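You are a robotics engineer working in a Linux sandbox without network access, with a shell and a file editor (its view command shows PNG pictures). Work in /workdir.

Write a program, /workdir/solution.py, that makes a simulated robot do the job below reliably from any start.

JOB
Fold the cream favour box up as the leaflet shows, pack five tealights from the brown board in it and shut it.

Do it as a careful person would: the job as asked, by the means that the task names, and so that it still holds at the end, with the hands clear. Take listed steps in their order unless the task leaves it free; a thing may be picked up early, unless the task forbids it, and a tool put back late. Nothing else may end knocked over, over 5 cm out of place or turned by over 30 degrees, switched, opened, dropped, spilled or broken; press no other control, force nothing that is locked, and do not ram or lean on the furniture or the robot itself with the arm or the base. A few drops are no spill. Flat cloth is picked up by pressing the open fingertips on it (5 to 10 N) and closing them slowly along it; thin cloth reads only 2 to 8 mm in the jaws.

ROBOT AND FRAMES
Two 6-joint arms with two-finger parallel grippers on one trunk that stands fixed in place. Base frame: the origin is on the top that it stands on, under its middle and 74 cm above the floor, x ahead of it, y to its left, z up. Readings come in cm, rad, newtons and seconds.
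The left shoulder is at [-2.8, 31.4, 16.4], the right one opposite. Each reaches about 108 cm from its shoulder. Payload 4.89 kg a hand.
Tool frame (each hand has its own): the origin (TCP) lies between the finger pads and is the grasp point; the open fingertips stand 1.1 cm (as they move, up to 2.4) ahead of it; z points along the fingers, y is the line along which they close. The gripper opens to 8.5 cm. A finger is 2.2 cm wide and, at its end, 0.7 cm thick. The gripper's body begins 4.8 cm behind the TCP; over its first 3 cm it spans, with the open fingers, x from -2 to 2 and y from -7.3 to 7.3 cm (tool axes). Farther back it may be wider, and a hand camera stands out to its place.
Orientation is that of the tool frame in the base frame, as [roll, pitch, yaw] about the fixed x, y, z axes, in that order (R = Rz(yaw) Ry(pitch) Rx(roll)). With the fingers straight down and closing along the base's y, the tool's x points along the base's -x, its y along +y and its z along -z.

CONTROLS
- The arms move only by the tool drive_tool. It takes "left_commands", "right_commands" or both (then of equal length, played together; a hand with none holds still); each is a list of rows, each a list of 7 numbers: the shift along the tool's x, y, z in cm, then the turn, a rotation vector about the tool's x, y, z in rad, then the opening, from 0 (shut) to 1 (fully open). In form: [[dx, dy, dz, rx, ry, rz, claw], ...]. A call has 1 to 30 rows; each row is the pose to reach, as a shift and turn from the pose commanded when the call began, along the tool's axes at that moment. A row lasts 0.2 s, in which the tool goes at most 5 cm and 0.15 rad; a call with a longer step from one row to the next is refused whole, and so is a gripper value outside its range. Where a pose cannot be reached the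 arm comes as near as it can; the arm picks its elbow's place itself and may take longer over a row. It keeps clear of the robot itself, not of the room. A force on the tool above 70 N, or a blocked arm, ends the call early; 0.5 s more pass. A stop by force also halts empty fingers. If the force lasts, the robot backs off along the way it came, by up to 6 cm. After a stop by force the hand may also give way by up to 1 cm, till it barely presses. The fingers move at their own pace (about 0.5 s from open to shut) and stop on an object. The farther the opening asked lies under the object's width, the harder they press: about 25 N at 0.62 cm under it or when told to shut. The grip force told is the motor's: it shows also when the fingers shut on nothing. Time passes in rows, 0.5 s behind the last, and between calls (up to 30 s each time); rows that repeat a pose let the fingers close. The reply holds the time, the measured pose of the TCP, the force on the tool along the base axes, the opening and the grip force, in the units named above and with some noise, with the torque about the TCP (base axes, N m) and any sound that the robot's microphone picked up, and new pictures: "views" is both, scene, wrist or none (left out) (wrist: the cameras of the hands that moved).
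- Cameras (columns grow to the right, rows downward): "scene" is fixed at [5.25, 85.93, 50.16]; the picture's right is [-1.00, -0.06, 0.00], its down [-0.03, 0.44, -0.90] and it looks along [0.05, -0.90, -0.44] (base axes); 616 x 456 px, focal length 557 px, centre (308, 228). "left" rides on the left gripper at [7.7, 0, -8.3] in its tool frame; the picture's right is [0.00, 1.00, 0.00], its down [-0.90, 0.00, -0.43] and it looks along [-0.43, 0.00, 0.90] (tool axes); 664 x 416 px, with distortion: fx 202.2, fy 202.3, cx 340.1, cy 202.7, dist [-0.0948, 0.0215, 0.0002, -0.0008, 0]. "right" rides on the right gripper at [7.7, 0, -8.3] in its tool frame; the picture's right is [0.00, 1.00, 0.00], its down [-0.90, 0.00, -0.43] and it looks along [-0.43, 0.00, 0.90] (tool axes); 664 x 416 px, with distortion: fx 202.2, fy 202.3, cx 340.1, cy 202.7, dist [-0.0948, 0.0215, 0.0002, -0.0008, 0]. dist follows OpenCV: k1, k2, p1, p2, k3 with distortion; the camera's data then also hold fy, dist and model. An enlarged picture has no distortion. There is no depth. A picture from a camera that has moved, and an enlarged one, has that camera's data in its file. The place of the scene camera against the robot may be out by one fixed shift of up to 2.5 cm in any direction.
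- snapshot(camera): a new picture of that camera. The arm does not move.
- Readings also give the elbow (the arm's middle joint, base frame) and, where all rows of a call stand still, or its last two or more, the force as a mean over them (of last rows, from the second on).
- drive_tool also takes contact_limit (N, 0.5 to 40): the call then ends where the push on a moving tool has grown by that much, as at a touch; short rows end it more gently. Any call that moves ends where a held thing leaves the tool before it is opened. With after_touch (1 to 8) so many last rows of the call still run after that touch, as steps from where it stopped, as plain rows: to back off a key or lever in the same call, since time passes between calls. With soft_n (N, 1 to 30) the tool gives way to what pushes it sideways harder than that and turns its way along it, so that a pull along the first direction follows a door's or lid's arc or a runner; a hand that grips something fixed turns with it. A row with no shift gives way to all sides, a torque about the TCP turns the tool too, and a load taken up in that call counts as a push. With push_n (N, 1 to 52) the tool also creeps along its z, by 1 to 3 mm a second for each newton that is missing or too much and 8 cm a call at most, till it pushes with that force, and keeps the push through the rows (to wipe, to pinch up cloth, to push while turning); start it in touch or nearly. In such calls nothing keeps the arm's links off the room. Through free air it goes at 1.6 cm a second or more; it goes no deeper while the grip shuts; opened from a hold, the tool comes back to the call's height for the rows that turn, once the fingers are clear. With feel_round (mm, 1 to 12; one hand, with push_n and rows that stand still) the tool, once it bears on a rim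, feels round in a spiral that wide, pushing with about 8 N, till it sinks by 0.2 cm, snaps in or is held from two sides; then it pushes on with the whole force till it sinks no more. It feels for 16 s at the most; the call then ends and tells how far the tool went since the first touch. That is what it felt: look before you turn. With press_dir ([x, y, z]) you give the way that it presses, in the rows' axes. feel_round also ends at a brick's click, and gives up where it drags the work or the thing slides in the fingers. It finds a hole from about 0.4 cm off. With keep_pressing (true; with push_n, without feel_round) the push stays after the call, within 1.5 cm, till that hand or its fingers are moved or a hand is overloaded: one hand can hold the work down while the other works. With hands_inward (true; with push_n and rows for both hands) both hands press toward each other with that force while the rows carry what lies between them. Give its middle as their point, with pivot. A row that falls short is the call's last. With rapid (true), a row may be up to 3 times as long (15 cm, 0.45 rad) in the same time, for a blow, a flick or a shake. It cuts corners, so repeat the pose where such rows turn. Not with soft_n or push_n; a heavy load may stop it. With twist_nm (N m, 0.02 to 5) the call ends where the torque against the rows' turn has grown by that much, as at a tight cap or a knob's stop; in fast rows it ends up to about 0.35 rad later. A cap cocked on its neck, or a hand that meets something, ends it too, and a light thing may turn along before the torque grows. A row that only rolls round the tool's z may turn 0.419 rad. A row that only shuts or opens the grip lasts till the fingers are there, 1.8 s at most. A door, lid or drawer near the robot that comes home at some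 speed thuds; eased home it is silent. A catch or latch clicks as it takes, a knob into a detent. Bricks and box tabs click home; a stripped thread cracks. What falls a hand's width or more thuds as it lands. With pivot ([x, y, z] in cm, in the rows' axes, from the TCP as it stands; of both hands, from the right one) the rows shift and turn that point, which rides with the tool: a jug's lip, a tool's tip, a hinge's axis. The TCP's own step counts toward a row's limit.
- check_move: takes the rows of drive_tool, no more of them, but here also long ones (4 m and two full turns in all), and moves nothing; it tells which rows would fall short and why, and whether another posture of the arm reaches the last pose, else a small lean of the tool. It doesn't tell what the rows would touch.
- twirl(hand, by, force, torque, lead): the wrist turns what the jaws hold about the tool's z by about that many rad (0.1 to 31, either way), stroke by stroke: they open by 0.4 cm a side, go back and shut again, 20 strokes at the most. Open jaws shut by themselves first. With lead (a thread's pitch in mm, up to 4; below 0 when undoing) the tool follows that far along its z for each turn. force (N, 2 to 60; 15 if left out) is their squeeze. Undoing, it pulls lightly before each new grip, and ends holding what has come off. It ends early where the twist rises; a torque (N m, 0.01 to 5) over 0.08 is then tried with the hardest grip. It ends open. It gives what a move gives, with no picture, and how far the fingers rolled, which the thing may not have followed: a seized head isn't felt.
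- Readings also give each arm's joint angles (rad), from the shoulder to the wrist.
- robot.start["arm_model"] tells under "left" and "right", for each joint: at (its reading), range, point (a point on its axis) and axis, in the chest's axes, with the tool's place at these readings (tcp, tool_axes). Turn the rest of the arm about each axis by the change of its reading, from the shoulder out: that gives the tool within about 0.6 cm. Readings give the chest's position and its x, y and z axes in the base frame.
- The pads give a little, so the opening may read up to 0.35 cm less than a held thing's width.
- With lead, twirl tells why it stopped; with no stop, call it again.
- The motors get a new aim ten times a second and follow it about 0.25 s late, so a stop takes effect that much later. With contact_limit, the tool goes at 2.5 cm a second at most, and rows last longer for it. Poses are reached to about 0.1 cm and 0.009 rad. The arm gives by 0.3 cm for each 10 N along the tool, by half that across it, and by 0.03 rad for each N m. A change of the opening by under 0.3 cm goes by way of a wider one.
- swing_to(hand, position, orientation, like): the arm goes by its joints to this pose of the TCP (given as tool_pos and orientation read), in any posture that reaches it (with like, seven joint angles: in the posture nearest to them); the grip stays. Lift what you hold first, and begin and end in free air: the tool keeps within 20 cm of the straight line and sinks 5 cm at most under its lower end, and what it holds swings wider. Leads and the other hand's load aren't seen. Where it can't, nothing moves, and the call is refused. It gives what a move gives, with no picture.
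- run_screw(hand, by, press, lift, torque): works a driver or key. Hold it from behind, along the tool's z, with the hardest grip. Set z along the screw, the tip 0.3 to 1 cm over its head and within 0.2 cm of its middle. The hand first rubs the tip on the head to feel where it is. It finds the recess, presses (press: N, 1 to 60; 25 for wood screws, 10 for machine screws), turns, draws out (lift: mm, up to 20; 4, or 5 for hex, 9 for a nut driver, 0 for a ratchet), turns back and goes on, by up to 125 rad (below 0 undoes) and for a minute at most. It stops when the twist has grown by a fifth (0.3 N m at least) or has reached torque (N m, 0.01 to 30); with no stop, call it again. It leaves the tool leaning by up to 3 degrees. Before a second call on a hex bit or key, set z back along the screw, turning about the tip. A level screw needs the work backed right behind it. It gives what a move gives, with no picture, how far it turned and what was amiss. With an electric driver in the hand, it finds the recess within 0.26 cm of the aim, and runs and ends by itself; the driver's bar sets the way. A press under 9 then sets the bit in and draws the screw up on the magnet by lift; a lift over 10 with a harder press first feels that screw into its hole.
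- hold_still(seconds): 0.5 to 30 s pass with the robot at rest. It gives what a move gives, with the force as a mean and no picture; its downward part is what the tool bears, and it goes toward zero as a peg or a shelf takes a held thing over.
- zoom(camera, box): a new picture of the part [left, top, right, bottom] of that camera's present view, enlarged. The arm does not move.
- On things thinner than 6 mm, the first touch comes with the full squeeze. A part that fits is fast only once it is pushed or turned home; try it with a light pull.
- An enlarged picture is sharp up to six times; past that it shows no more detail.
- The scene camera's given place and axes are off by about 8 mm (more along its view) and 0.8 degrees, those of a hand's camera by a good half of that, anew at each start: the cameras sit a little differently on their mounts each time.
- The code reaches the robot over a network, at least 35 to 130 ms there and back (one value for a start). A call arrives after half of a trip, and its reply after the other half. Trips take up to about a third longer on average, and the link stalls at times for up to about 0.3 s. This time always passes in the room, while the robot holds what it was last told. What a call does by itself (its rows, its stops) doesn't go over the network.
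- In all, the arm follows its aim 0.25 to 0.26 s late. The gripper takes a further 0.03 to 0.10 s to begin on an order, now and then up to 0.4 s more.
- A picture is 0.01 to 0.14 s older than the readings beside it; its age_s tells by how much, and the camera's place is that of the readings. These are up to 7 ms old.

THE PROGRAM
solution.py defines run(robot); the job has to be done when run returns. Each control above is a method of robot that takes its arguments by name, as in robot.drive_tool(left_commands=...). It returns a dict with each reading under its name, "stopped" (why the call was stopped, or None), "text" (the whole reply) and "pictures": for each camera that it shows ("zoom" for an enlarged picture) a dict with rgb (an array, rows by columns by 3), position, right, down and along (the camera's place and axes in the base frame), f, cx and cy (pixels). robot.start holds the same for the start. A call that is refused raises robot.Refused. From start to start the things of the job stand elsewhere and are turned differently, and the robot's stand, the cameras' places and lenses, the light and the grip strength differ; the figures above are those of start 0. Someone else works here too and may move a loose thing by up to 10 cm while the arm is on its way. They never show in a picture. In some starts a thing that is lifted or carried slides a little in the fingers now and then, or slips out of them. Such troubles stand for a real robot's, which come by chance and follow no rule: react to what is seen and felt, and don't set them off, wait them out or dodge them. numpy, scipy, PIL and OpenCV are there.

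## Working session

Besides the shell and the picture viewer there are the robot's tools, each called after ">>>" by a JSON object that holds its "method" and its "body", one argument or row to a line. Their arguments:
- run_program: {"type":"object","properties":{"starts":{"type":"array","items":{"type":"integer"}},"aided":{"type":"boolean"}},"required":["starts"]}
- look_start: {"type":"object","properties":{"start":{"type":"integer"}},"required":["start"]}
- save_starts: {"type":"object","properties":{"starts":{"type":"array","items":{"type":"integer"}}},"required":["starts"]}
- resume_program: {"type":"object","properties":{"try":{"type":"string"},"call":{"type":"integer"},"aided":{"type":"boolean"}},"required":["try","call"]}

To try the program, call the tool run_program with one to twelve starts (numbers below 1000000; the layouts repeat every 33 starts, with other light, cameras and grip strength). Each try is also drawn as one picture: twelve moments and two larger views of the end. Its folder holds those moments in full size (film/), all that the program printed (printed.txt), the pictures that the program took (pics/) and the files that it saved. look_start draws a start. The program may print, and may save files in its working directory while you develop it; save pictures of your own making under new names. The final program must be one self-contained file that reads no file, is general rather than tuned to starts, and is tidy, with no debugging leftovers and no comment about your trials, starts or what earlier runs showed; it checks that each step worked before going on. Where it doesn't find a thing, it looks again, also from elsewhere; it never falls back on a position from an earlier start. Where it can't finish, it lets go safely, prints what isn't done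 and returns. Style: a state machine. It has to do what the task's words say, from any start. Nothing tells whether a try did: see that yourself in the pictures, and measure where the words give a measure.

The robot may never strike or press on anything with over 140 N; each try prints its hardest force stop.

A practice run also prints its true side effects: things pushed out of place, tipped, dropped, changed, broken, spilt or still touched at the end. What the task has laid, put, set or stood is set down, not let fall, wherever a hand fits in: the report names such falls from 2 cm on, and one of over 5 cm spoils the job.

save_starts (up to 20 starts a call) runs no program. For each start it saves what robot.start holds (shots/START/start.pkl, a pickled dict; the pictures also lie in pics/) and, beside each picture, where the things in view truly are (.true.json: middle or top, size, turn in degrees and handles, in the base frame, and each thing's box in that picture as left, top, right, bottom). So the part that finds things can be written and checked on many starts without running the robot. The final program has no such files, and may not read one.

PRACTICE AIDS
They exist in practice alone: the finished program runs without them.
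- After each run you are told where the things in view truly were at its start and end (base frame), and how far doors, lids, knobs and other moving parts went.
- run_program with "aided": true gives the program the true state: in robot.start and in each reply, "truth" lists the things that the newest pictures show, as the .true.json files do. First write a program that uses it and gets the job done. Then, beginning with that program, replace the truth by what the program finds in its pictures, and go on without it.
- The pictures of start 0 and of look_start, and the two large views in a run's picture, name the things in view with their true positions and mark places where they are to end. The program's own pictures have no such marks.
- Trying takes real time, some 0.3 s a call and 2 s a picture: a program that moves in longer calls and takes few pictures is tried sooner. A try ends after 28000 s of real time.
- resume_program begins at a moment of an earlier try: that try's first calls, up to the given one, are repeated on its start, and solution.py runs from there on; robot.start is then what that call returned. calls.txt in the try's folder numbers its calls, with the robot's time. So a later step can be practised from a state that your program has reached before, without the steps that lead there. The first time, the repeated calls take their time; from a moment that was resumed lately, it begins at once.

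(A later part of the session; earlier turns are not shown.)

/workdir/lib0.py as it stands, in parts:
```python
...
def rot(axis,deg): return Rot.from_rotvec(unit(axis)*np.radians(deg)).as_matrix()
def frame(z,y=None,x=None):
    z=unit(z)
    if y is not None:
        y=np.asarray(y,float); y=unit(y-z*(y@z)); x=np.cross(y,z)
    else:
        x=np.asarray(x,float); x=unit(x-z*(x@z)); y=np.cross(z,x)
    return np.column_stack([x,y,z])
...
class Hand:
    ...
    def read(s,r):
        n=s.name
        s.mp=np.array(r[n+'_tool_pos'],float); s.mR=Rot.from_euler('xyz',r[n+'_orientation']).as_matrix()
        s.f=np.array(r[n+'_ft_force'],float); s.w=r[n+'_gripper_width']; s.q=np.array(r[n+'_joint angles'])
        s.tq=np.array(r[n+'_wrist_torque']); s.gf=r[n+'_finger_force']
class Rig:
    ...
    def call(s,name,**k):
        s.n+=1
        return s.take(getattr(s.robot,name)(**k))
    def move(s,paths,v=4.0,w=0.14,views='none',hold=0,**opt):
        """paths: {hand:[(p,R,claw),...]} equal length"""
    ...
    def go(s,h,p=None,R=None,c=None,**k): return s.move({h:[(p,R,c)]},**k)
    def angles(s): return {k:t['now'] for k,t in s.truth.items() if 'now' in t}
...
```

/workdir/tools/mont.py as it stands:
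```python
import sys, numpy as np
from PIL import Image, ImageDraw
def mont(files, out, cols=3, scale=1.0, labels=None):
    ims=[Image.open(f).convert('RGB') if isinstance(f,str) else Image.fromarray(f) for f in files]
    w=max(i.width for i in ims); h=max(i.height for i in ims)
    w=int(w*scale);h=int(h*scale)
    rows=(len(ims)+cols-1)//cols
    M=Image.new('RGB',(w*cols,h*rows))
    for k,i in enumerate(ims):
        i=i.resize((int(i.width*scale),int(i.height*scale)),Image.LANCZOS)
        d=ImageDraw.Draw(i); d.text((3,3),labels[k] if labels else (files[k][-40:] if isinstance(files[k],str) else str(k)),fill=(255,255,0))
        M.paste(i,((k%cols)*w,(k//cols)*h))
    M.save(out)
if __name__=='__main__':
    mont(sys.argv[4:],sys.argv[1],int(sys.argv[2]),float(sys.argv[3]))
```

>>> {"method": "resume_program", "body": {
  "try": "runs/008_start1",
  "call": 7,
  "aided": true
}}

```text
start 1: the program ran to its end; ended at 71 s after 15 calls; force stops 0; side effects: favour is still touched; picture: runs/017_start1/film.png
truly, at the start (base frame, cm): cream favour box middle [18.1, 16.4, 0.2], turned 149.0 degrees; tealight middle [8.1, -24.6, 1.9], turned -115.0 degrees; cream favour box inside top [18.0, 16.3, 0.3], turned 149.0 degrees; tealight middle [24.0, -26.8, 1.9], turned -64.0 degrees; tealight middle [16.7, -21.2, 1.9], turned -98.0 degrees; tealight middle [9.3, -15.7, 1.9], turned -132.0 degrees; tealight middle [25.2, -17.9, 1.9], turned -81.0 degrees; box leaflet middle [47.1, 3.3, 13.3], turned -95.0 degrees; cream favour box left side middle [27.8, 10.5, 0.2], turned to -0.0 degrees (shut 90.0, open 0.0); cream favour box left front ear middle [32.6, 18.4, 0.2], turned to -0.0 degrees (shut 90.0, open 0.0); cream favour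 box left back ear middle [22.9, 2.7, 0.2], turned to 0.0 degrees (shut 90.0, open 0.0); cream favour box left lid wing middle [17.2, -4.6, 0.2], turned to 0.0 degrees (shut 90.0, open 0.0); cream favour box front wall middle [23.0, 24.4, 0.2], turned to -0.0 degrees (shut 90.0, open 0.0); cream favour box wall top middle [24.5, 26.9, 0.2], turned to -0.0 degrees (shut 90.0, open 0.0)
truly, at the end (base frame, cm): cream favour box middle [18.2, 16.3, 0.1], turned 149.0 degrees; tealight middle [8.1, -24.6, 1.9], turned -115.0 degrees; cream favour box inside top [18.1, 16.2, 0.3], turned 149.0 degrees; tealight middle [24.0, -26.8, 1.9], turned -64.0 degrees; tealight middle [16.7, -21.2, 1.9], turned -98.0 degrees; tealight middle [9.3, -15.7, 1.9], turned -132.0 degrees; tealight middle [25.2, -17.9, 1.9], turned -81.0 degrees; cream favour box left side middle [27.8, 10.5, 0.2], turned to 1.9 degrees (shut 90.0, open 0.0); cream favour box back wall middle [13.3, 8.4, 0.2], turned to 0.1 degrees (shut 90.0, open 0.0); cream favour box left front ear middle [32.6, 18.4, 0.2], turned to -0.0 degrees (shut 90.0, open 0.0); cream favour box left back ear middle [23.0, 2.6, 0.2], turned to 0.1 degrees (shut 90.0, open 0.0); cream favour box right side middle [8.5, 22.2, 0.2], turned to 0.1 degrees (shut 90.0, open 0.0); cream favour box right back ear middle [3.7, 14.3, 0.2], turned to 0.1 degrees (shut 90.0, open 0.0); cream favour box front wall middle [23.0, 24.3, 0.2], turned to -0.0 degrees (shut 90.0, open 0.0); cream favour box lid middle [8.7, 0.9, 0.2], turned to -0.1 degrees (shut 90.0, open 0.0); cream favour box right front ear middle [13.3, 30.1, 0.2], turned to -0.0 degrees (shut 90.0, open 0.0)
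truly, parts that move: cream favour box left side turns from 90 (shut) to 0 (open) degrees: -0 at the start, -0 to 1.9 on the way, 1.9 at the end; cream favour box left front ear turns from 90 (shut) to 0 (open) degrees: -0 at the start, -0 to -0 on the way, -0 at the end; cream favour box left back ear turns from 90 (shut) to 0 (open) degrees: 0 at the start, 0 to 0.1 on the way, 0.1 at the end; cream favour box left lid wing turns from 90 (shut) to 0 (open) degrees: 0 at the start, 0 to 0 on the way, 0 at the end; cream favour box front wall turns from 90 (shut) to 0 (open) degrees: -0 at the start, -0 to -0 on the way, -0 at the end; cream favour box wall top turns from 90 (shut) to 0 (open) degrees: -0 at the start, -0 to -0 on the way, -0 at the end; cream favour box back wall turns from 90 (shut) to 0 (open) degrees: 0.1 at the start, 0.1 to 0.1 on the way, 0.1 at the end; cream favour box right side turns from 90 (shut) to 0 (open) degrees: 0.1 at the start, 0.1 to 0.1 on the way, 0.1 at the end
[2] lift t=20.8 r p=[30.02  9.31  5.22] d=[0.05 0.04 0.04] f=[-0.5  0.7 -0.1] w=0.0 l p=[14.28 13.96  2.63] d=[ 0.   -0.01  0.  ] f=[-5.4  6.1 25.8] w=0.0 
    1.8 [18.1, 16.4, 0.1] [ 0.79 -0.1 ]
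[3] lift t=22.2 r p=[28.56 10.02  5.6 ] d=[-0.06 -0.06 -0.01] f=[0.9 0.4 0.1] w=0.0 l p=[14.28 13.95  2.63] d=[ 0.   -0.02  0.  ] f=[-5.2  5.6 25.1] w=0.0 
    1.8 [18.1, 16.4, 0.1] [-0.57  0.1 ]
[4] arc 90 t=24.0 r p=[26.84 11.02  6.08] d=[-0.07 -0.08 -0.  ] f=[-0.4 -0.9 -0.4] w=0.0 
    1.8 [18.1, 16.4, 0.1] [-0.12 -0.4 ]
  released
    1.8 [18.1, 16.4, 0.1] [-0.29 -0.8 ]
[6] arc 110 t=28.4 r p=[25.75 11.75  5.79] d=[ 0.01 -0.06  0.02] f=[ 0.  -0.3  0.6] w=0.0 
    1.8 [18.1, 16.4, 0.1] [-0.15  0.6 ]
  released
    1.8 [18.1, 16.4, 0.1] [-0.27 -0.1 ]
[8] arc 130 t=33.6 r p=[24.71 12.41  5.01] d=[-0.01 -0.01  0.04] f=[-0.7  0.3 -0.9] w=0.0 
    1.8 [18.1, 16.4, 0.1] [ 0.75 -0.9 ]
  released
    1.8 [18.1, 16.4, 0.1] [0.29 0.2 ]
[10] arc 150 t=39.6 r p=[23.86 12.89  3.9 ] d=[-0.06 -0.02  0.05] f=[-0.4 -0.8 -0.9] w=0.0 
    1.8 [18.1, 16.4, 0.1] [-0.07 -0.9 ]
  released
    1.8 [18.1, 16.4, 0.1] [-0.46  0.1 ]
[12] arc 170 t=46.3 r p=[23.48 13.15  2.54] d=[-0.01 -0.01  0.06] f=[-0.6 -1.9  2.7] w=0.0 
    1.9 [18.1, 16.4, 0.1] [-0.46  2.7 ]
  released
    1.9 [18.1, 16.4, 0.1] [-0.41 -0.2 ]
    1.9 [18.2, 16.3, 0.1] [-0.69 -0.1 ]
```

```bash
cd /workdir; cat > e3.py <<'E'
def run(robot):
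    g=Rig(robot); L,Rt=g.L,g.Rt
    c=np.array([18.1,16.4,0]); B=rot(Z,149)
    W=lambda x,y,z=0: c+B@np.array([x,y,z])
    ex,ey=B[:,0],B[:,1]
    RR=frame(-Z,y=ex)
    def fp(x,z,lean=0):
        R=rot(ey,-lean)@RR
        return (W(x,0,z)-R@[0,0.65,2.4],R,None)
    def arc(th,r): 
        t=np.radians(th); return fp(-8.66-r*np.cos(t),5.25/4.6*r*np.sin(t) if th<45 else r*np.sin(t),np.interp(th,[30,60,130],[0,20,30]))
    def st(): 
        a=g.angles().get('left side'); t=np.radians(a); f=-(B.T@Rt.f)[[0,2]]; q=B.T@(Rt.mp+Rt.mR@[0,0.65,2.4]-c)-[-8.66,0,0.15]
        print('   ',a,g.truth['box']['centre'],'Fn,Ft',np.round([f@[np.cos(t),-np.sin(t)],f@[np.sin(t),np.cos(t)]],1),'corner r,t',np.round([q[[0,2]]@[-np.cos(t),np.sin(t)],q[[0,2]]@[np.sin(t),np.cos(t)]],2))
        return a
    g.go(L,hold=3,push_n=35,keep_pressing=True)
    g.move({Rt:[arc(0,4.6)]},hold=4,views='wrist'); st()
    for th in (5,10,15,20,30,40):
        g.move({Rt:[arc(th,4.6)]},v=0.4,hold=4,views='wrist'); a=st()
    if a<25: return
    for th,r in ((50,4.6),(60,4.4),(70,4.2)):
        g.move({Rt:[arc(th,r)]},v=0.4,hold=4,views='wrist'); a=st()
    for th in (90,110,130,150):
        g.move({Rt:[arc(t,4.2) for t in np.arange(60,th+1,10)]},v=1,hold=4,views='wrist'); print(f'arc {th}'); st()
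        g.move({Rt:[arc(t,4.2) for t in np.arange(th-10,45,-10)]},v=1,hold=2,views='wrist'); print('  released');st()
    g.call('hold_still',seconds=20); g.call('snapshot',camera='right'); st()
E
cat lib0.py e3.py > solution.py; python3 -m py_compile solution.py
```

```text
(no output)
```

>>> {"method": "resume_program", "body": {
  "try": "runs/008_start1",
  "call": 7,
  "aided": true
}}

```text
start 1: the program ran to its end; ended at 77 s after 21 calls; force stops 0; side effects: favour is still touched; picture: runs/018_start1/film.png
truly, at the start (base frame, cm): cream favour box middle [18.1, 16.4, 0.2], turned 149.0 degrees; tealight middle [8.1, -24.6, 1.9], turned -115.0 degrees; cream favour box inside top [18.0, 16.3, 0.3], turned 149.0 degrees; tealight middle [24.0, -26.8, 1.9], turned -64.0 degrees; tealight middle [16.7, -21.2, 1.9], turned -98.0 degrees; tealight middle [9.3, -15.7, 1.9], turned -132.0 degrees; tealight middle [25.2, -17.9, 1.9], turned -81.0 degrees; box leaflet middle [47.1, 3.3, 13.3], turned -95.0 degrees; cream favour box left side middle [27.8, 10.5, 0.2], turned to -0.0 degrees (shut 90.0, open 0.0); cream favour box left front ear middle [32.6, 18.4, 0.2], turned to -0.0 degrees (shut 90.0, open 0.0); cream favour box left back ear middle [22.9, 2.7, 0.2], turned to 0.0 degrees (shut 90.0, open 0.0); cream favour box left lid wing middle [17.2, -4.6, 0.2], turned to 0.0 degrees (shut 90.0, open 0.0); cream favour box front wall middle [23.0, 24.4, 0.2], turned to -0.0 degrees (shut 90.0, open 0.0); cream favour box wall top middle [24.5, 26.9, 0.2], turned to -0.0 degrees (shut 90.0, open 0.0)
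truly, at the end (base frame, cm): cream favour box middle [18.1, 16.3, 0.1], turned 149.0 degrees; tealight middle [8.2, -24.6, 1.9], turned -115.0 degrees; cream favour box inside top [18.1, 16.2, 0.3], turned 149.0 degrees; tealight middle [24.0, -26.8, 1.9], turned -64.0 degrees; tealight middle [16.7, -21.3, 1.9], turned -98.0 degrees; tealight middle [9.3, -15.7, 1.9], turned -132.0 degrees; tealight middle [25.2, -17.9, 1.9], turned -81.0 degrees; cream favour box left side middle [26.0, 11.5, 2.7], turned to 76.9 degrees (shut 90.0, open 0.0); cream favour box back wall middle [13.3, 8.4, 0.1], turned to 0.2 degrees (shut 90.0, open 0.0); cream favour box left front ear middle [31.2, 19.2, 2.6], turned to -7.9 degrees (shut 90.0, open 0.0); cream favour box left back ear middle [21.6, 3.4, 2.6], turned to -7.8 degrees (shut 90.0, open 0.0); cream favour box right side middle [8.5, 22.2, 0.2], turned to 0.2 degrees (shut 90.0, open 0.0); cream favour box right back ear middle [3.7, 14.3, 0.2], turned to 0.2 degrees (shut 90.0, open 0.0); cream favour box front wall middle [23.0, 24.3, 0.2], turned to -0.0 degrees (shut 90.0, open 0.0); cream favour box lid middle [8.7, 0.9, 0.2], turned to -0.1 degrees (shut 90.0, open 0.0); cream favour box right front ear middle [13.3, 30.1, 0.2], turned to -0.0 degrees (shut 90.0, open 0.0)
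truly, parts that move: cream favour box left side turns from 90 (shut) to 0 (open) degrees: -0 at the start, -0 to 145.3 on the way, 76.9 at the end; cream favour box left front ear turns from 90 (shut) to 0 (open) degrees: -0 at the start, -23.6 to -0 on the way, -7.9 at the end; cream favour box left back ear turns from 90 (shut) to 0 (open) degrees: 0 at the start, -23.5 to 0.1 on the way, -7.8 at the end; cream favour box left lid wing turns from 90 (shut) to 0 (open) degrees: 0 at the start, 0 to 0 on the way, 0 at the end; cream favour box front wall turns from 90 (shut) to 0 (open) degrees: -0 at the start, -0 to -0 on the way, -0 at the end; cream favour box wall top turns from 90 (shut) to 0 (open) degrees: -0 at the start, -0 to -0 on the way, -0 at the end; cream favour box back wall turns from 90 (shut) to 0 (open) degrees: 0.1 at the start, 0.1 to 0.3 on the way, 0.2 at the end; cream favour box right side turns from 90 (shut) to 0 (open) degrees: 0.1 at the start, 0.1 to 0.2 on the way, 0.2 at the end
    2.4 [18.1, 16.4, 0.1] Fn,Ft [12.9  0.4] corner r,t [ 5.06 -0.16]
    5.8 [18.1, 16.4, 0.1] Fn,Ft [13.9  0.4] corner r,t [ 5.07 -0.17]
    11.3 [18.1, 16.4, 0.1] Fn,Ft [12.2  2.6] corner r,t [ 5.07 -0.12]
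    16.4 [18.1, 16.4, 0.1] Fn,Ft [11.3  3. ] corner r,t [ 5.02 -0.12]
    21.3 [18.1, 16.4, 0.1] Fn,Ft [8.5 2.1] corner r,t [ 5.05 -0.07]
    30.9 [18.1, 16.4, 0.1] Fn,Ft [8.7 2.8] corner r,t [5.04 0.01]
    40.3 [18.1, 16.4, 0.1] Fn,Ft [5.1 3.2] corner r,t [5.09 0.13]
    46.2 [18.1, 16.4, 0.1] Fn,Ft [10.7  3.1] corner r,t [5.02 0.19]
    54.6 [18.1, 16.4, 0.1] Fn,Ft [15.9  2.5] corner r,t [5.03 0.24]
    65.0 [18.1, 16.4, 0.1] Fn,Ft [22.9  2.2] corner r,t [5.05 0.2 ]
arc 90
    88.8 [18.1, 16.4, 0.1] Fn,Ft [13.2  2.3] corner r,t [ 4.67 -0.01]
  released
    56.2 [18.1, 16.4, 0.1] Fn,Ft [16.   0.7] corner r,t [ 4.84 -0.46]
arc 110
    109.4 [18.1, 16.4, 0.1] Fn,Ft [0.2 1.7] corner r,t [4.14 0.02]
  released
    64.2 [18.1, 16.4, 0.1] Fn,Ft [0.4 1.1] corner r,t [ 3.93 -1.06]
arc 130
    130.7 [18.1, 16.4, 0.1] Fn,Ft [0.2 2.8] corner r,t [ 4.17 -0.03]
  released
    67.9 [18.1, 16.4, 0.1] Fn,Ft [ 0.7 -0.2] corner r,t [ 3.75 -1.27]
arc 150
    145.3 [18.1, 16.4, 0.1] Fn,Ft [-1.  12.6] corner r,t [ 4.17 -0.05]
  released
    76.9 [18.1, 16.4, 0.1] Fn,Ft [-1.  -0.4] corner r,t [ 3.65 -1.96]
    76.9 [18.1, 16.3, 0.1] Fn,Ft [-0.3 -0.5] corner r,t [ 3.65 -1.96]
```

```bash
cd /workdir; tail -8 runs/018_start1/calls.txt; python3 - <<'E'
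s=open('e3.py').read()
s=s[:s.index("    g.go(L,hold=3")]
s+='''
    def bend(th,dwell=0):
        g.move({Rt:[arc(t,4.2) for t in np.arange(60,th+1,10)]},v=2,hold=1,views='wrist' if dwell else 'none')
        if dwell:
            st(); g.call('hold_still',seconds=dwell); g.call('snapshot',camera='right'); st()
        g.move({Rt:[arc(t,4.2) for t in np.arange(th-10,45,-10)]},v=2,hold=2,views='wrist'); print('  released',th,dwell);st()
    bend(130);bend(130);bend(130);bend(130,10);bend(130,30)
'''
open('e3.py','w').write(s)
E
cat lib0.py e3.py > solution.py; python3 -m py_compile solution.py
```

```text
21 42.1 s drive_tool
22 44.3 s drive_tool
23 47.3 s drive_tool
24 49.9 s drive_tool
25 53.3 s drive_tool
26 56.3 s drive_tool
27 76.8 s hold_still
28 76.9 s snapshot
```

>>> {"method": "resume_program", "body": {
  "try": "runs/018_start1",
  "call": 24,
  "aided": true
}}

```text
start 1: the program ran to its end; ended at 116 s after 14 calls; force stops 0; side effects: favour is still touched; picture: runs/019_start1/film.png
truly, at the start (base frame, cm): cream favour box middle [18.1, 16.4, 0.2], turned 149.0 degrees; tealight middle [8.1, -24.6, 1.9], turned -115.0 degrees; cream favour box inside top [18.0, 16.3, 0.3], turned 149.0 degrees; tealight middle [24.0, -26.8, 1.9], turned -64.0 degrees; tealight middle [16.7, -21.2, 1.9], turned -98.0 degrees; tealight middle [9.3, -15.7, 1.9], turned -132.0 degrees; tealight middle [25.2, -17.9, 1.9], turned -81.0 degrees; box leaflet middle [47.1, 3.3, 13.3], turned -95.0 degrees; cream favour box left side middle [27.8, 10.5, 0.2], turned to -0.0 degrees (shut 90.0, open 0.0); cream favour box left front ear middle [32.6, 18.4, 0.2], turned to -0.0 degrees (shut 90.0, open 0.0); cream favour box left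 back ear middle [22.9, 2.7, 0.2], turned to 0.0 degrees (shut 90.0, open 0.0); cream favour box left lid wing middle [17.2, -4.6, 0.2], turned to 0.0 degrees (shut 90.0, open 0.0); cream favour box front wall middle [23.0, 24.4, 0.2], turned to -0.0 degrees (shut 90.0, open 0.0); cream favour box wall top middle [24.5, 26.9, 0.2], turned to -0.0 degrees (shut 90.0, open 0.0)
truly, at the end (base frame, cm): cream favour box middle [18.2, 16.3, 0.1], turned 149.0 degrees; tealight middle [8.2, -24.7, 1.9], turned -115.0 degrees; cream favour box inside top [18.1, 16.1, 0.3], turned 149.0 degrees; tealight middle [24.0, -26.8, 1.9], turned -64.0 degrees; tealight middle [16.7, -21.3, 1.9], turned -98.0 degrees; tealight middle [9.3, -15.8, 1.9], turned -132.0 degrees; tealight middle [25.2, -17.9, 1.9], turned -81.0 degrees; cream favour box left side middle [27.8, 10.4, 0.8], turned to 13.4 degrees (shut 90.0, open 0.0); cream favour box back wall middle [13.4, 8.3, 0.2], turned to 0.2 degrees (shut 90.0, open 0.0); cream favour box left front ear middle [32.6, 18.3, 0.8], turned to -0.0 degrees (shut 90.0, open 0.0); cream favour box right side middle [8.6, 22.2, 0.2], turned to 0.2 degrees (shut 90.0, open 0.0); cream favour box left back ear middle [23.0, 2.5, 0.8], turned to 0.1 degrees (shut 90.0, open 0.0); cream favour box right back ear middle [3.7, 14.3, 0.2], turned to 0.2 degrees (shut 90.0, open 0.0); cream favour box front wall middle [23.1, 24.2, 0.2], turned to -0.0 degrees (shut 90.0, open 0.0); cream favour box lid middle [8.8, 0.8, 0.2], turned to -0.2 degrees (shut 90.0, open 0.0); cream favour box right front ear middle [13.4, 30.1, 0.2], turned to -0.0 degrees (shut 90.0, open 0.0)
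truly, parts that move: cream favour box left side turns from 90 (shut) to 0 (open) degrees: -0 at the start, -0 to 30 on the way, 13.4 at the end; cream favour box left front ear turns from 90 (shut) to 0 (open) degrees: -0 at the start, -0 to -0 on the way, -0 at the end; cream favour box left back ear turns from 90 (shut) to 0 (open) degrees: 0 at the start, 0 to 0.1 on the way, 0.1 at the end; cream favour box left lid wing turns from 90 (shut) to 0 (open) degrees: 0 at the start, 0 to 0 on the way, 0 at the end; cream favour box front wall turns from 90 (shut) to 0 (open) degrees: -0 at the start, -0 to -0 on the way, -0 at the end; cream favour box wall top turns from 90 (shut) to 0 (open) degrees: -0 at the start, -0 to -0 on the way, -0 at the end; cream favour box back wall turns from 90 (shut) to 0 (open) degrees: 0.1 at the start, 0.1 to 0.2 on the way, 0.2 at the end; cream favour box right side turns from 90 (shut) to 0 (open) degrees: 0.1 at the start, 0.1 to 0.2 on the way, 0.2 at the end
  released 130 0
    13.4 [18.1, 16.3, 0.1] Fn,Ft [1. 0.] corner r,t [3.48 2.46]
  released 130 0
    13.4 [18.2, 16.3, 0.1] Fn,Ft [0.4 0.1] corner r,t [3.45 2.4 ]
  released 130 0
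    13.4 [18.2, 16.3, 0.1] Fn,Ft [ 0.3 -0.5] corner r,t [3.39 2.35]
    13.4 [18.2, 16.3, 0.1] Fn,Ft [-0.8 -0.2] corner r,t [-1.73  3.55]
    13.4 [18.2, 16.3, 0.1] Fn,Ft [-0.6 -0.3] corner r,t [-1.71  3.55]
  released 130 10
    13.4 [18.2, 16.3, 0.1] Fn,Ft [-0.4  0.8] corner r,t [3.54 2.43]
    13.4 [18.2, 16.3, 0.1] Fn,Ft [-0.2 -0.8] corner r,t [-1.72  3.57]
    13.4 [18.2, 16.3, 0.1] Fn,Ft [0.5 0.4] corner r,t [-1.72  3.57]
  released 130 30
    13.4 [18.2, 16.3, 0.1] Fn,Ft [ 0.2 -0.1] corner r,t [3.47 2.35]
```

```bash
cd /workdir; python3 - <<'E'
s=open('e3.py').read()
s=s[:s.index("    def bend(th")]
s+='''
    def a2(th,r,lean,dz=0):
        t=np.radians(th); return fp(-8.66-r*np.cos(t),r*np.sin(t)+dz,lean)
    g.go(L,hold=3,push_n=35,keep_pressing=True)
    g.move({Rt:[a2(t,4.55,-0.3*t) for t in (0,0,0,3,6,10,15,20,25,30,35,38)]},v=0.6,views='wrist'); st()
    g.move({Rt:[a2(38,6,-5),a2(15,6.3,0),a2(1,6,0)]},v=1,views='wrist'); a=st()
    g.move({Rt:[a2(1,5.3,0)]+[a2(t,r,l,dz) for t,r,l,dz in ((1,4.8,0,0),(5,4.6,3,0),(10,4.5,6,0),(20,4.3,12,0),(30,4.1,18,0),(40,3.9,22,0),(50,3.8,25,0))]},v=0.6,views='wrist',hold=2); a=st()
    def bend(th,dwell=0,look=False):
        g.move({Rt:[a2(t,4.0,25) for t in np.arange(50,th+1,10)]},v=2,hold=1,views='wrist' if dwell or look else 'none')
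        if look: st()
        if dwell:
            st(); g.call('hold_still',seconds=dwell); g.call('snapshot',camera='right'); st()
        g.move({Rt:[a2(t,4.0,25) for t in np.arange(th-10,15,-10)]},v=2,hold=2,views='wrist'); print('  released',th,dwell);st()
    bend(90,look=True);bend(130,look=True);bend(130);bend(130);bend(130,10);bend(130,30)
    g.call('hold_still',seconds=30); g.call('snapshot',camera='right'); st()
'''
open('e3.py','w').write(s)
E
cat lib0.py e3.py > solution.py; python3 -m py_compile solution.py
```

```text
(no output)
```

>>> {"method": "resume_program", "body": {
  "try": "runs/008_start1",
  "call": 7,
  "aided": true
}}

```text
start 1: the program ran to its end; ended at 132 s after 22 calls; force stops 0; side effects: favour is still touched; picture: runs/020_start1/film.png
truly, at the start (base frame, cm): cream favour box middle [18.1, 16.4, 0.2], turned 149.0 degrees; tealight middle [8.1, -24.6, 1.9], turned -115.0 degrees; cream favour box inside top [18.0, 16.3, 0.3], turned 149.0 degrees; tealight middle [24.0, -26.8, 1.9], turned -64.0 degrees; tealight middle [16.7, -21.2, 1.9], turned -98.0 degrees; tealight middle [9.3, -15.7, 1.9], turned -132.0 degrees; tealight middle [25.2, -17.9, 1.9], turned -81.0 degrees; box leaflet middle [47.1, 3.3, 13.3], turned -95.0 degrees; cream favour box left side middle [27.8, 10.5, 0.2], turned to -0.0 degrees (shut 90.0, open 0.0); cream favour box left front ear middle [32.6, 18.4, 0.2], turned to -0.0 degrees (shut 90.0, open 0.0); cream favour box left back ear middle [22.9, 2.7, 0.2], turned to 0.0 degrees (shut 90.0, open 0.0); cream favour box left lid wing middle [17.2, -4.6, 0.2], turned to 0.0 degrees (shut 90.0, open 0.0); cream favour box front wall middle [23.0, 24.4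, 0.2], turned to -0.0 degrees (shut 90.0, open 0.0); cream favour box wall top middle [24.5, 26.9, 0.2], turned to -0.0 degrees (shut 90.0, open 0.0)
truly, at the end (base frame, cm): cream favour box middle [18.1, 16.3, 0.1], turned 149.0 degrees; tealight middle [8.2, -24.7, 1.9], turned -115.0 degrees; cream favour box inside top [18.1, 16.2, 0.3], turned 149.0 degrees; tealight middle [24.0, -26.8, 1.9], turned -64.0 degrees; tealight middle [16.7, -21.3, 1.9], turned -98.0 degrees; tealight middle [9.3, -15.8, 1.9], turned -132.0 degrees; tealight middle [25.2, -17.9, 1.9], turned -81.0 degrees; cream favour box left side middle [26.1, 11.6, 2.7], turned to 77.0 degrees (shut 90.0, open 0.0); cream favour box back wall middle [13.4, 8.3, 0.2], turned to 0.3 degrees (shut 90.0, open 0.0); cream favour box left back ear middle [21.4, 3.7, 2.7], turned to -0.0 degrees (shut 90.0, open 0.0); cream favour box left front ear middle [30.8, 19.6, 2.7], turned to -0.0 degrees (shut 90.0, open 0.0); cream favour box right side middle [8.4, 22.1, 0.2], turned to 0.2 degrees (shut 90.0, open 0.0); cream favour box right back ear middle [3.7, 14.2, 0.2], turned to 0.2 degrees (shut 90.0, open 0.0); cream favour box front wall middle [22.9, 24.4, 0.2], turned to 0.2 degrees (shut 90.0, open 0.0); cream favour box lid middle [8.9, 0.8, 0.2], turned to -0.3 degrees (shut 90.0, open 0.0); cream favour box right front ear middle [13.2, 30.1, 0.2], turned to -0.0 degrees (shut 90.0, open 0.0)
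truly, parts that move: cream favour box left side turns from 90 (shut) to 0 (open) degrees: -0 at the start, -0 to 130.2 on the way, 77 at the end; cream favour box left front ear turns from 90 (shut) to 0 (open) degrees: -0 at the start, -0 to -0 on the way, -0 at the end; cream favour box left back ear turns from 90 (shut) to 0 (open) degrees: 0 at the start, 0 to 0.1 on the way, -0 at the end; cream favour box left lid wing turns from 90 (shut) to 0 (open) degrees: 0 at the start, 0 to 0 on the way, 0 at the end; cream favour box front wall turns from 90 (shut) to 0 (open) degrees: -0 at the start, -0 to 0.2 on the way, 0.2 at the end; cream favour box wall top turns from 90 (shut) to 0 (open) degrees: -0 at the start, -0 to -0 on the way, -0 at the end; cream favour box back wall turns from 90 (shut) to 0 (open) degrees: 0.1 at the start, 0.1 to 0.3 on the way, 0.3 at the end; cream favour box right side turns from 90 (shut) to 0 (open) degrees: 0.1 at the start, 0.1 to 0.2 on the way, 0.2 at the end
    37.4 [18.1, 16.4, 0.1] Fn,Ft [13.1  2. ] corner r,t [ 5.   -0.06]
    13.3 [18.1, 16.4, 0.1] Fn,Ft [0.2 0.8] corner r,t [ 5.83 -1.34]
    60.2 [18.0, 16.5, 0.1] Fn,Ft [-0.6  3. ] corner r,t [ 3.69 -0.72]
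    90.0 [18.0, 16.5, 0.1] Fn,Ft [-2.2  3. ] corner r,t [ 3.87 -0.09]
  released 90 0
    43.7 [18.0, 16.5, 0.1] Fn,Ft [-0.2  0.4] corner r,t [ 3.61 -1.69]
    129.8 [18.0, 16.5, 0.1] Fn,Ft [0.2 2.7] corner r,t [3.95 0.1 ]
  released 130 0
    65.2 [18.0, 16.4, 0.1] Fn,Ft [-0.3  0.1] corner r,t [ 2.65 -2.9 ]
  released 130 0
    68.0 [18.0, 16.4, 0.1] Fn,Ft [-0.4 -0.3] corner r,t [ 2.54 -3.03]
  released 130 0
    70.2 [18.0, 16.4, 0.1] Fn,Ft [-0.4  0.3] corner r,t [ 2.4  -3.12]
    129.6 [18.0, 16.4, 0.1] Fn,Ft [-0.   2.1] corner r,t [3.89 0.05]
    129.9 [18.1, 16.4, 0.1] Fn,Ft [0.  2.3] corner r,t [3.88 0.02]
  released 130 10
    76.8 [18.1, 16.4, 0.1] Fn,Ft [-0.3  0.5] corner r,t [ 2.13 -3.41]
    130.2 [18.1, 16.4, 0.1] Fn,Ft [-0.7  1.9] corner r,t [3.88 0.  ]
    130.1 [18.1, 16.4, 0.1] Fn,Ft [-0.8  2.6] corner r,t [ 3.87 -0.02]
  released 130 30
    77.1 [18.1, 16.4, 0.1] Fn,Ft [0.2 0.1] corner r,t [ 2.03 -3.39]
    77.0 [18.1, 16.3, 0.1] Fn,Ft [-0.5  0.3] corner r,t [ 2.05 -3.38]
```

```bash
cd /workdir; cat > tools/top.py <<'E'
import json,pickle,numpy as np,cv2,sys
sys.path.insert(0,'tools')
from mont import mont
def truth(s):
    th={};tl=[]
    for c in ['scene','left','right']:
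        for t in json.load(open(f'shots/{s}/pics/000_{c}.true.json'))['things']:
            if t['name']=='tealight':
                if t['centre'] not in tl: tl.append(t['centre'])
            th[t['name']]=t
    return th,tl
def proj(pic,P):
    d=P-np.array(pic['position']); z=d@pic['along']; x=d@pic['right']/z; y=d@pic['down']/z
    if 'dist' in pic:
        k1,k2,p1,p2,k3=pic['dist']; r2=x*x+y*y; f=1+k1*r2+k2*r2*r2
        z=np.where(r2>5,-1,z)
        x,y=x*f+2*p1*x*y+p2*(r2+2*x*x),y*f+p1*(r2+2*y*y)+2*p2*x*y
    u=pic['f']*x+pic['cx']; v=pic.get('fy',pic['f'])*y+pic['cy']
    return np.where(z>0,u,-1),np.where(z>0,v,-1)
if __name__=='__main__':
  ims=[];S=3.0
  ss=[int(a) for a in sys.argv[1:]]
  for s in ss:
    d=pickle.load(open(f'shots/{s}/start.pkl','rb')); pic=d['pictures']['scene']
    xs=70-np.arange(int(105*S))/S; ys=75-np.arange(int(150*S))/S
    P=np.stack(np.broadcast_arrays(xs[:,None],ys[None,:],0.),-1)
    u,v=proj(pic,P); im=cv2.remap(pic['rgb'],u.astype('f'),v.astype('f'),1)
    th,tl=truth(s)
    px=lambda p:(int((75-p[1])*S),int((70-p[0])*S))
    def rect(t,x0,x1,y0,y1,col):
        a=np.radians(t['yaw']);R=np.array([[np.cos(a),-np.sin(a)],[np.sin(a),np.cos(a)]])
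        cv2.polylines(im,[np.array([px(R@q+t['centre'][:2]) for q in [(x0,y0),(x1,y0),(x1,y1),(x0,y1)]])],True,col,1)
    b=th['cream favour box']
    rect(b,-8.66,8.66,-18,28.7,(255,0,0));rect(b,-13.9,13.9,-12.2,12.2,(255,0,0));rect(b,-12.2,12.2,12.5,23.5,(255,0,0))
    if 'box leaflet' in th: rect(th['box leaflet'],-21,21,-9.65,9.65,(0,255,0))
    if 'brown board' in th: rect(th['brown board'],-8.5,8.5,-12,12,(0,255,255))
    for t in tl: cv2.circle(im,px(t),int(2.1*S),(255,0,255))
    for c,r in (((6,42),7.5),((6,-42),7.5),((0,0),5)): cv2.circle(im,px(c),int(r*S),(255,255,0))
    ims.append(im)
  mont(ims,'tmp/m1.png',4,1,[str(s) for s in ss])
E
python3 tools/top.py 5 11 17 25 30 29 4 9 22 28 6 8 14 16 19 21
```

```text
(no output)
```

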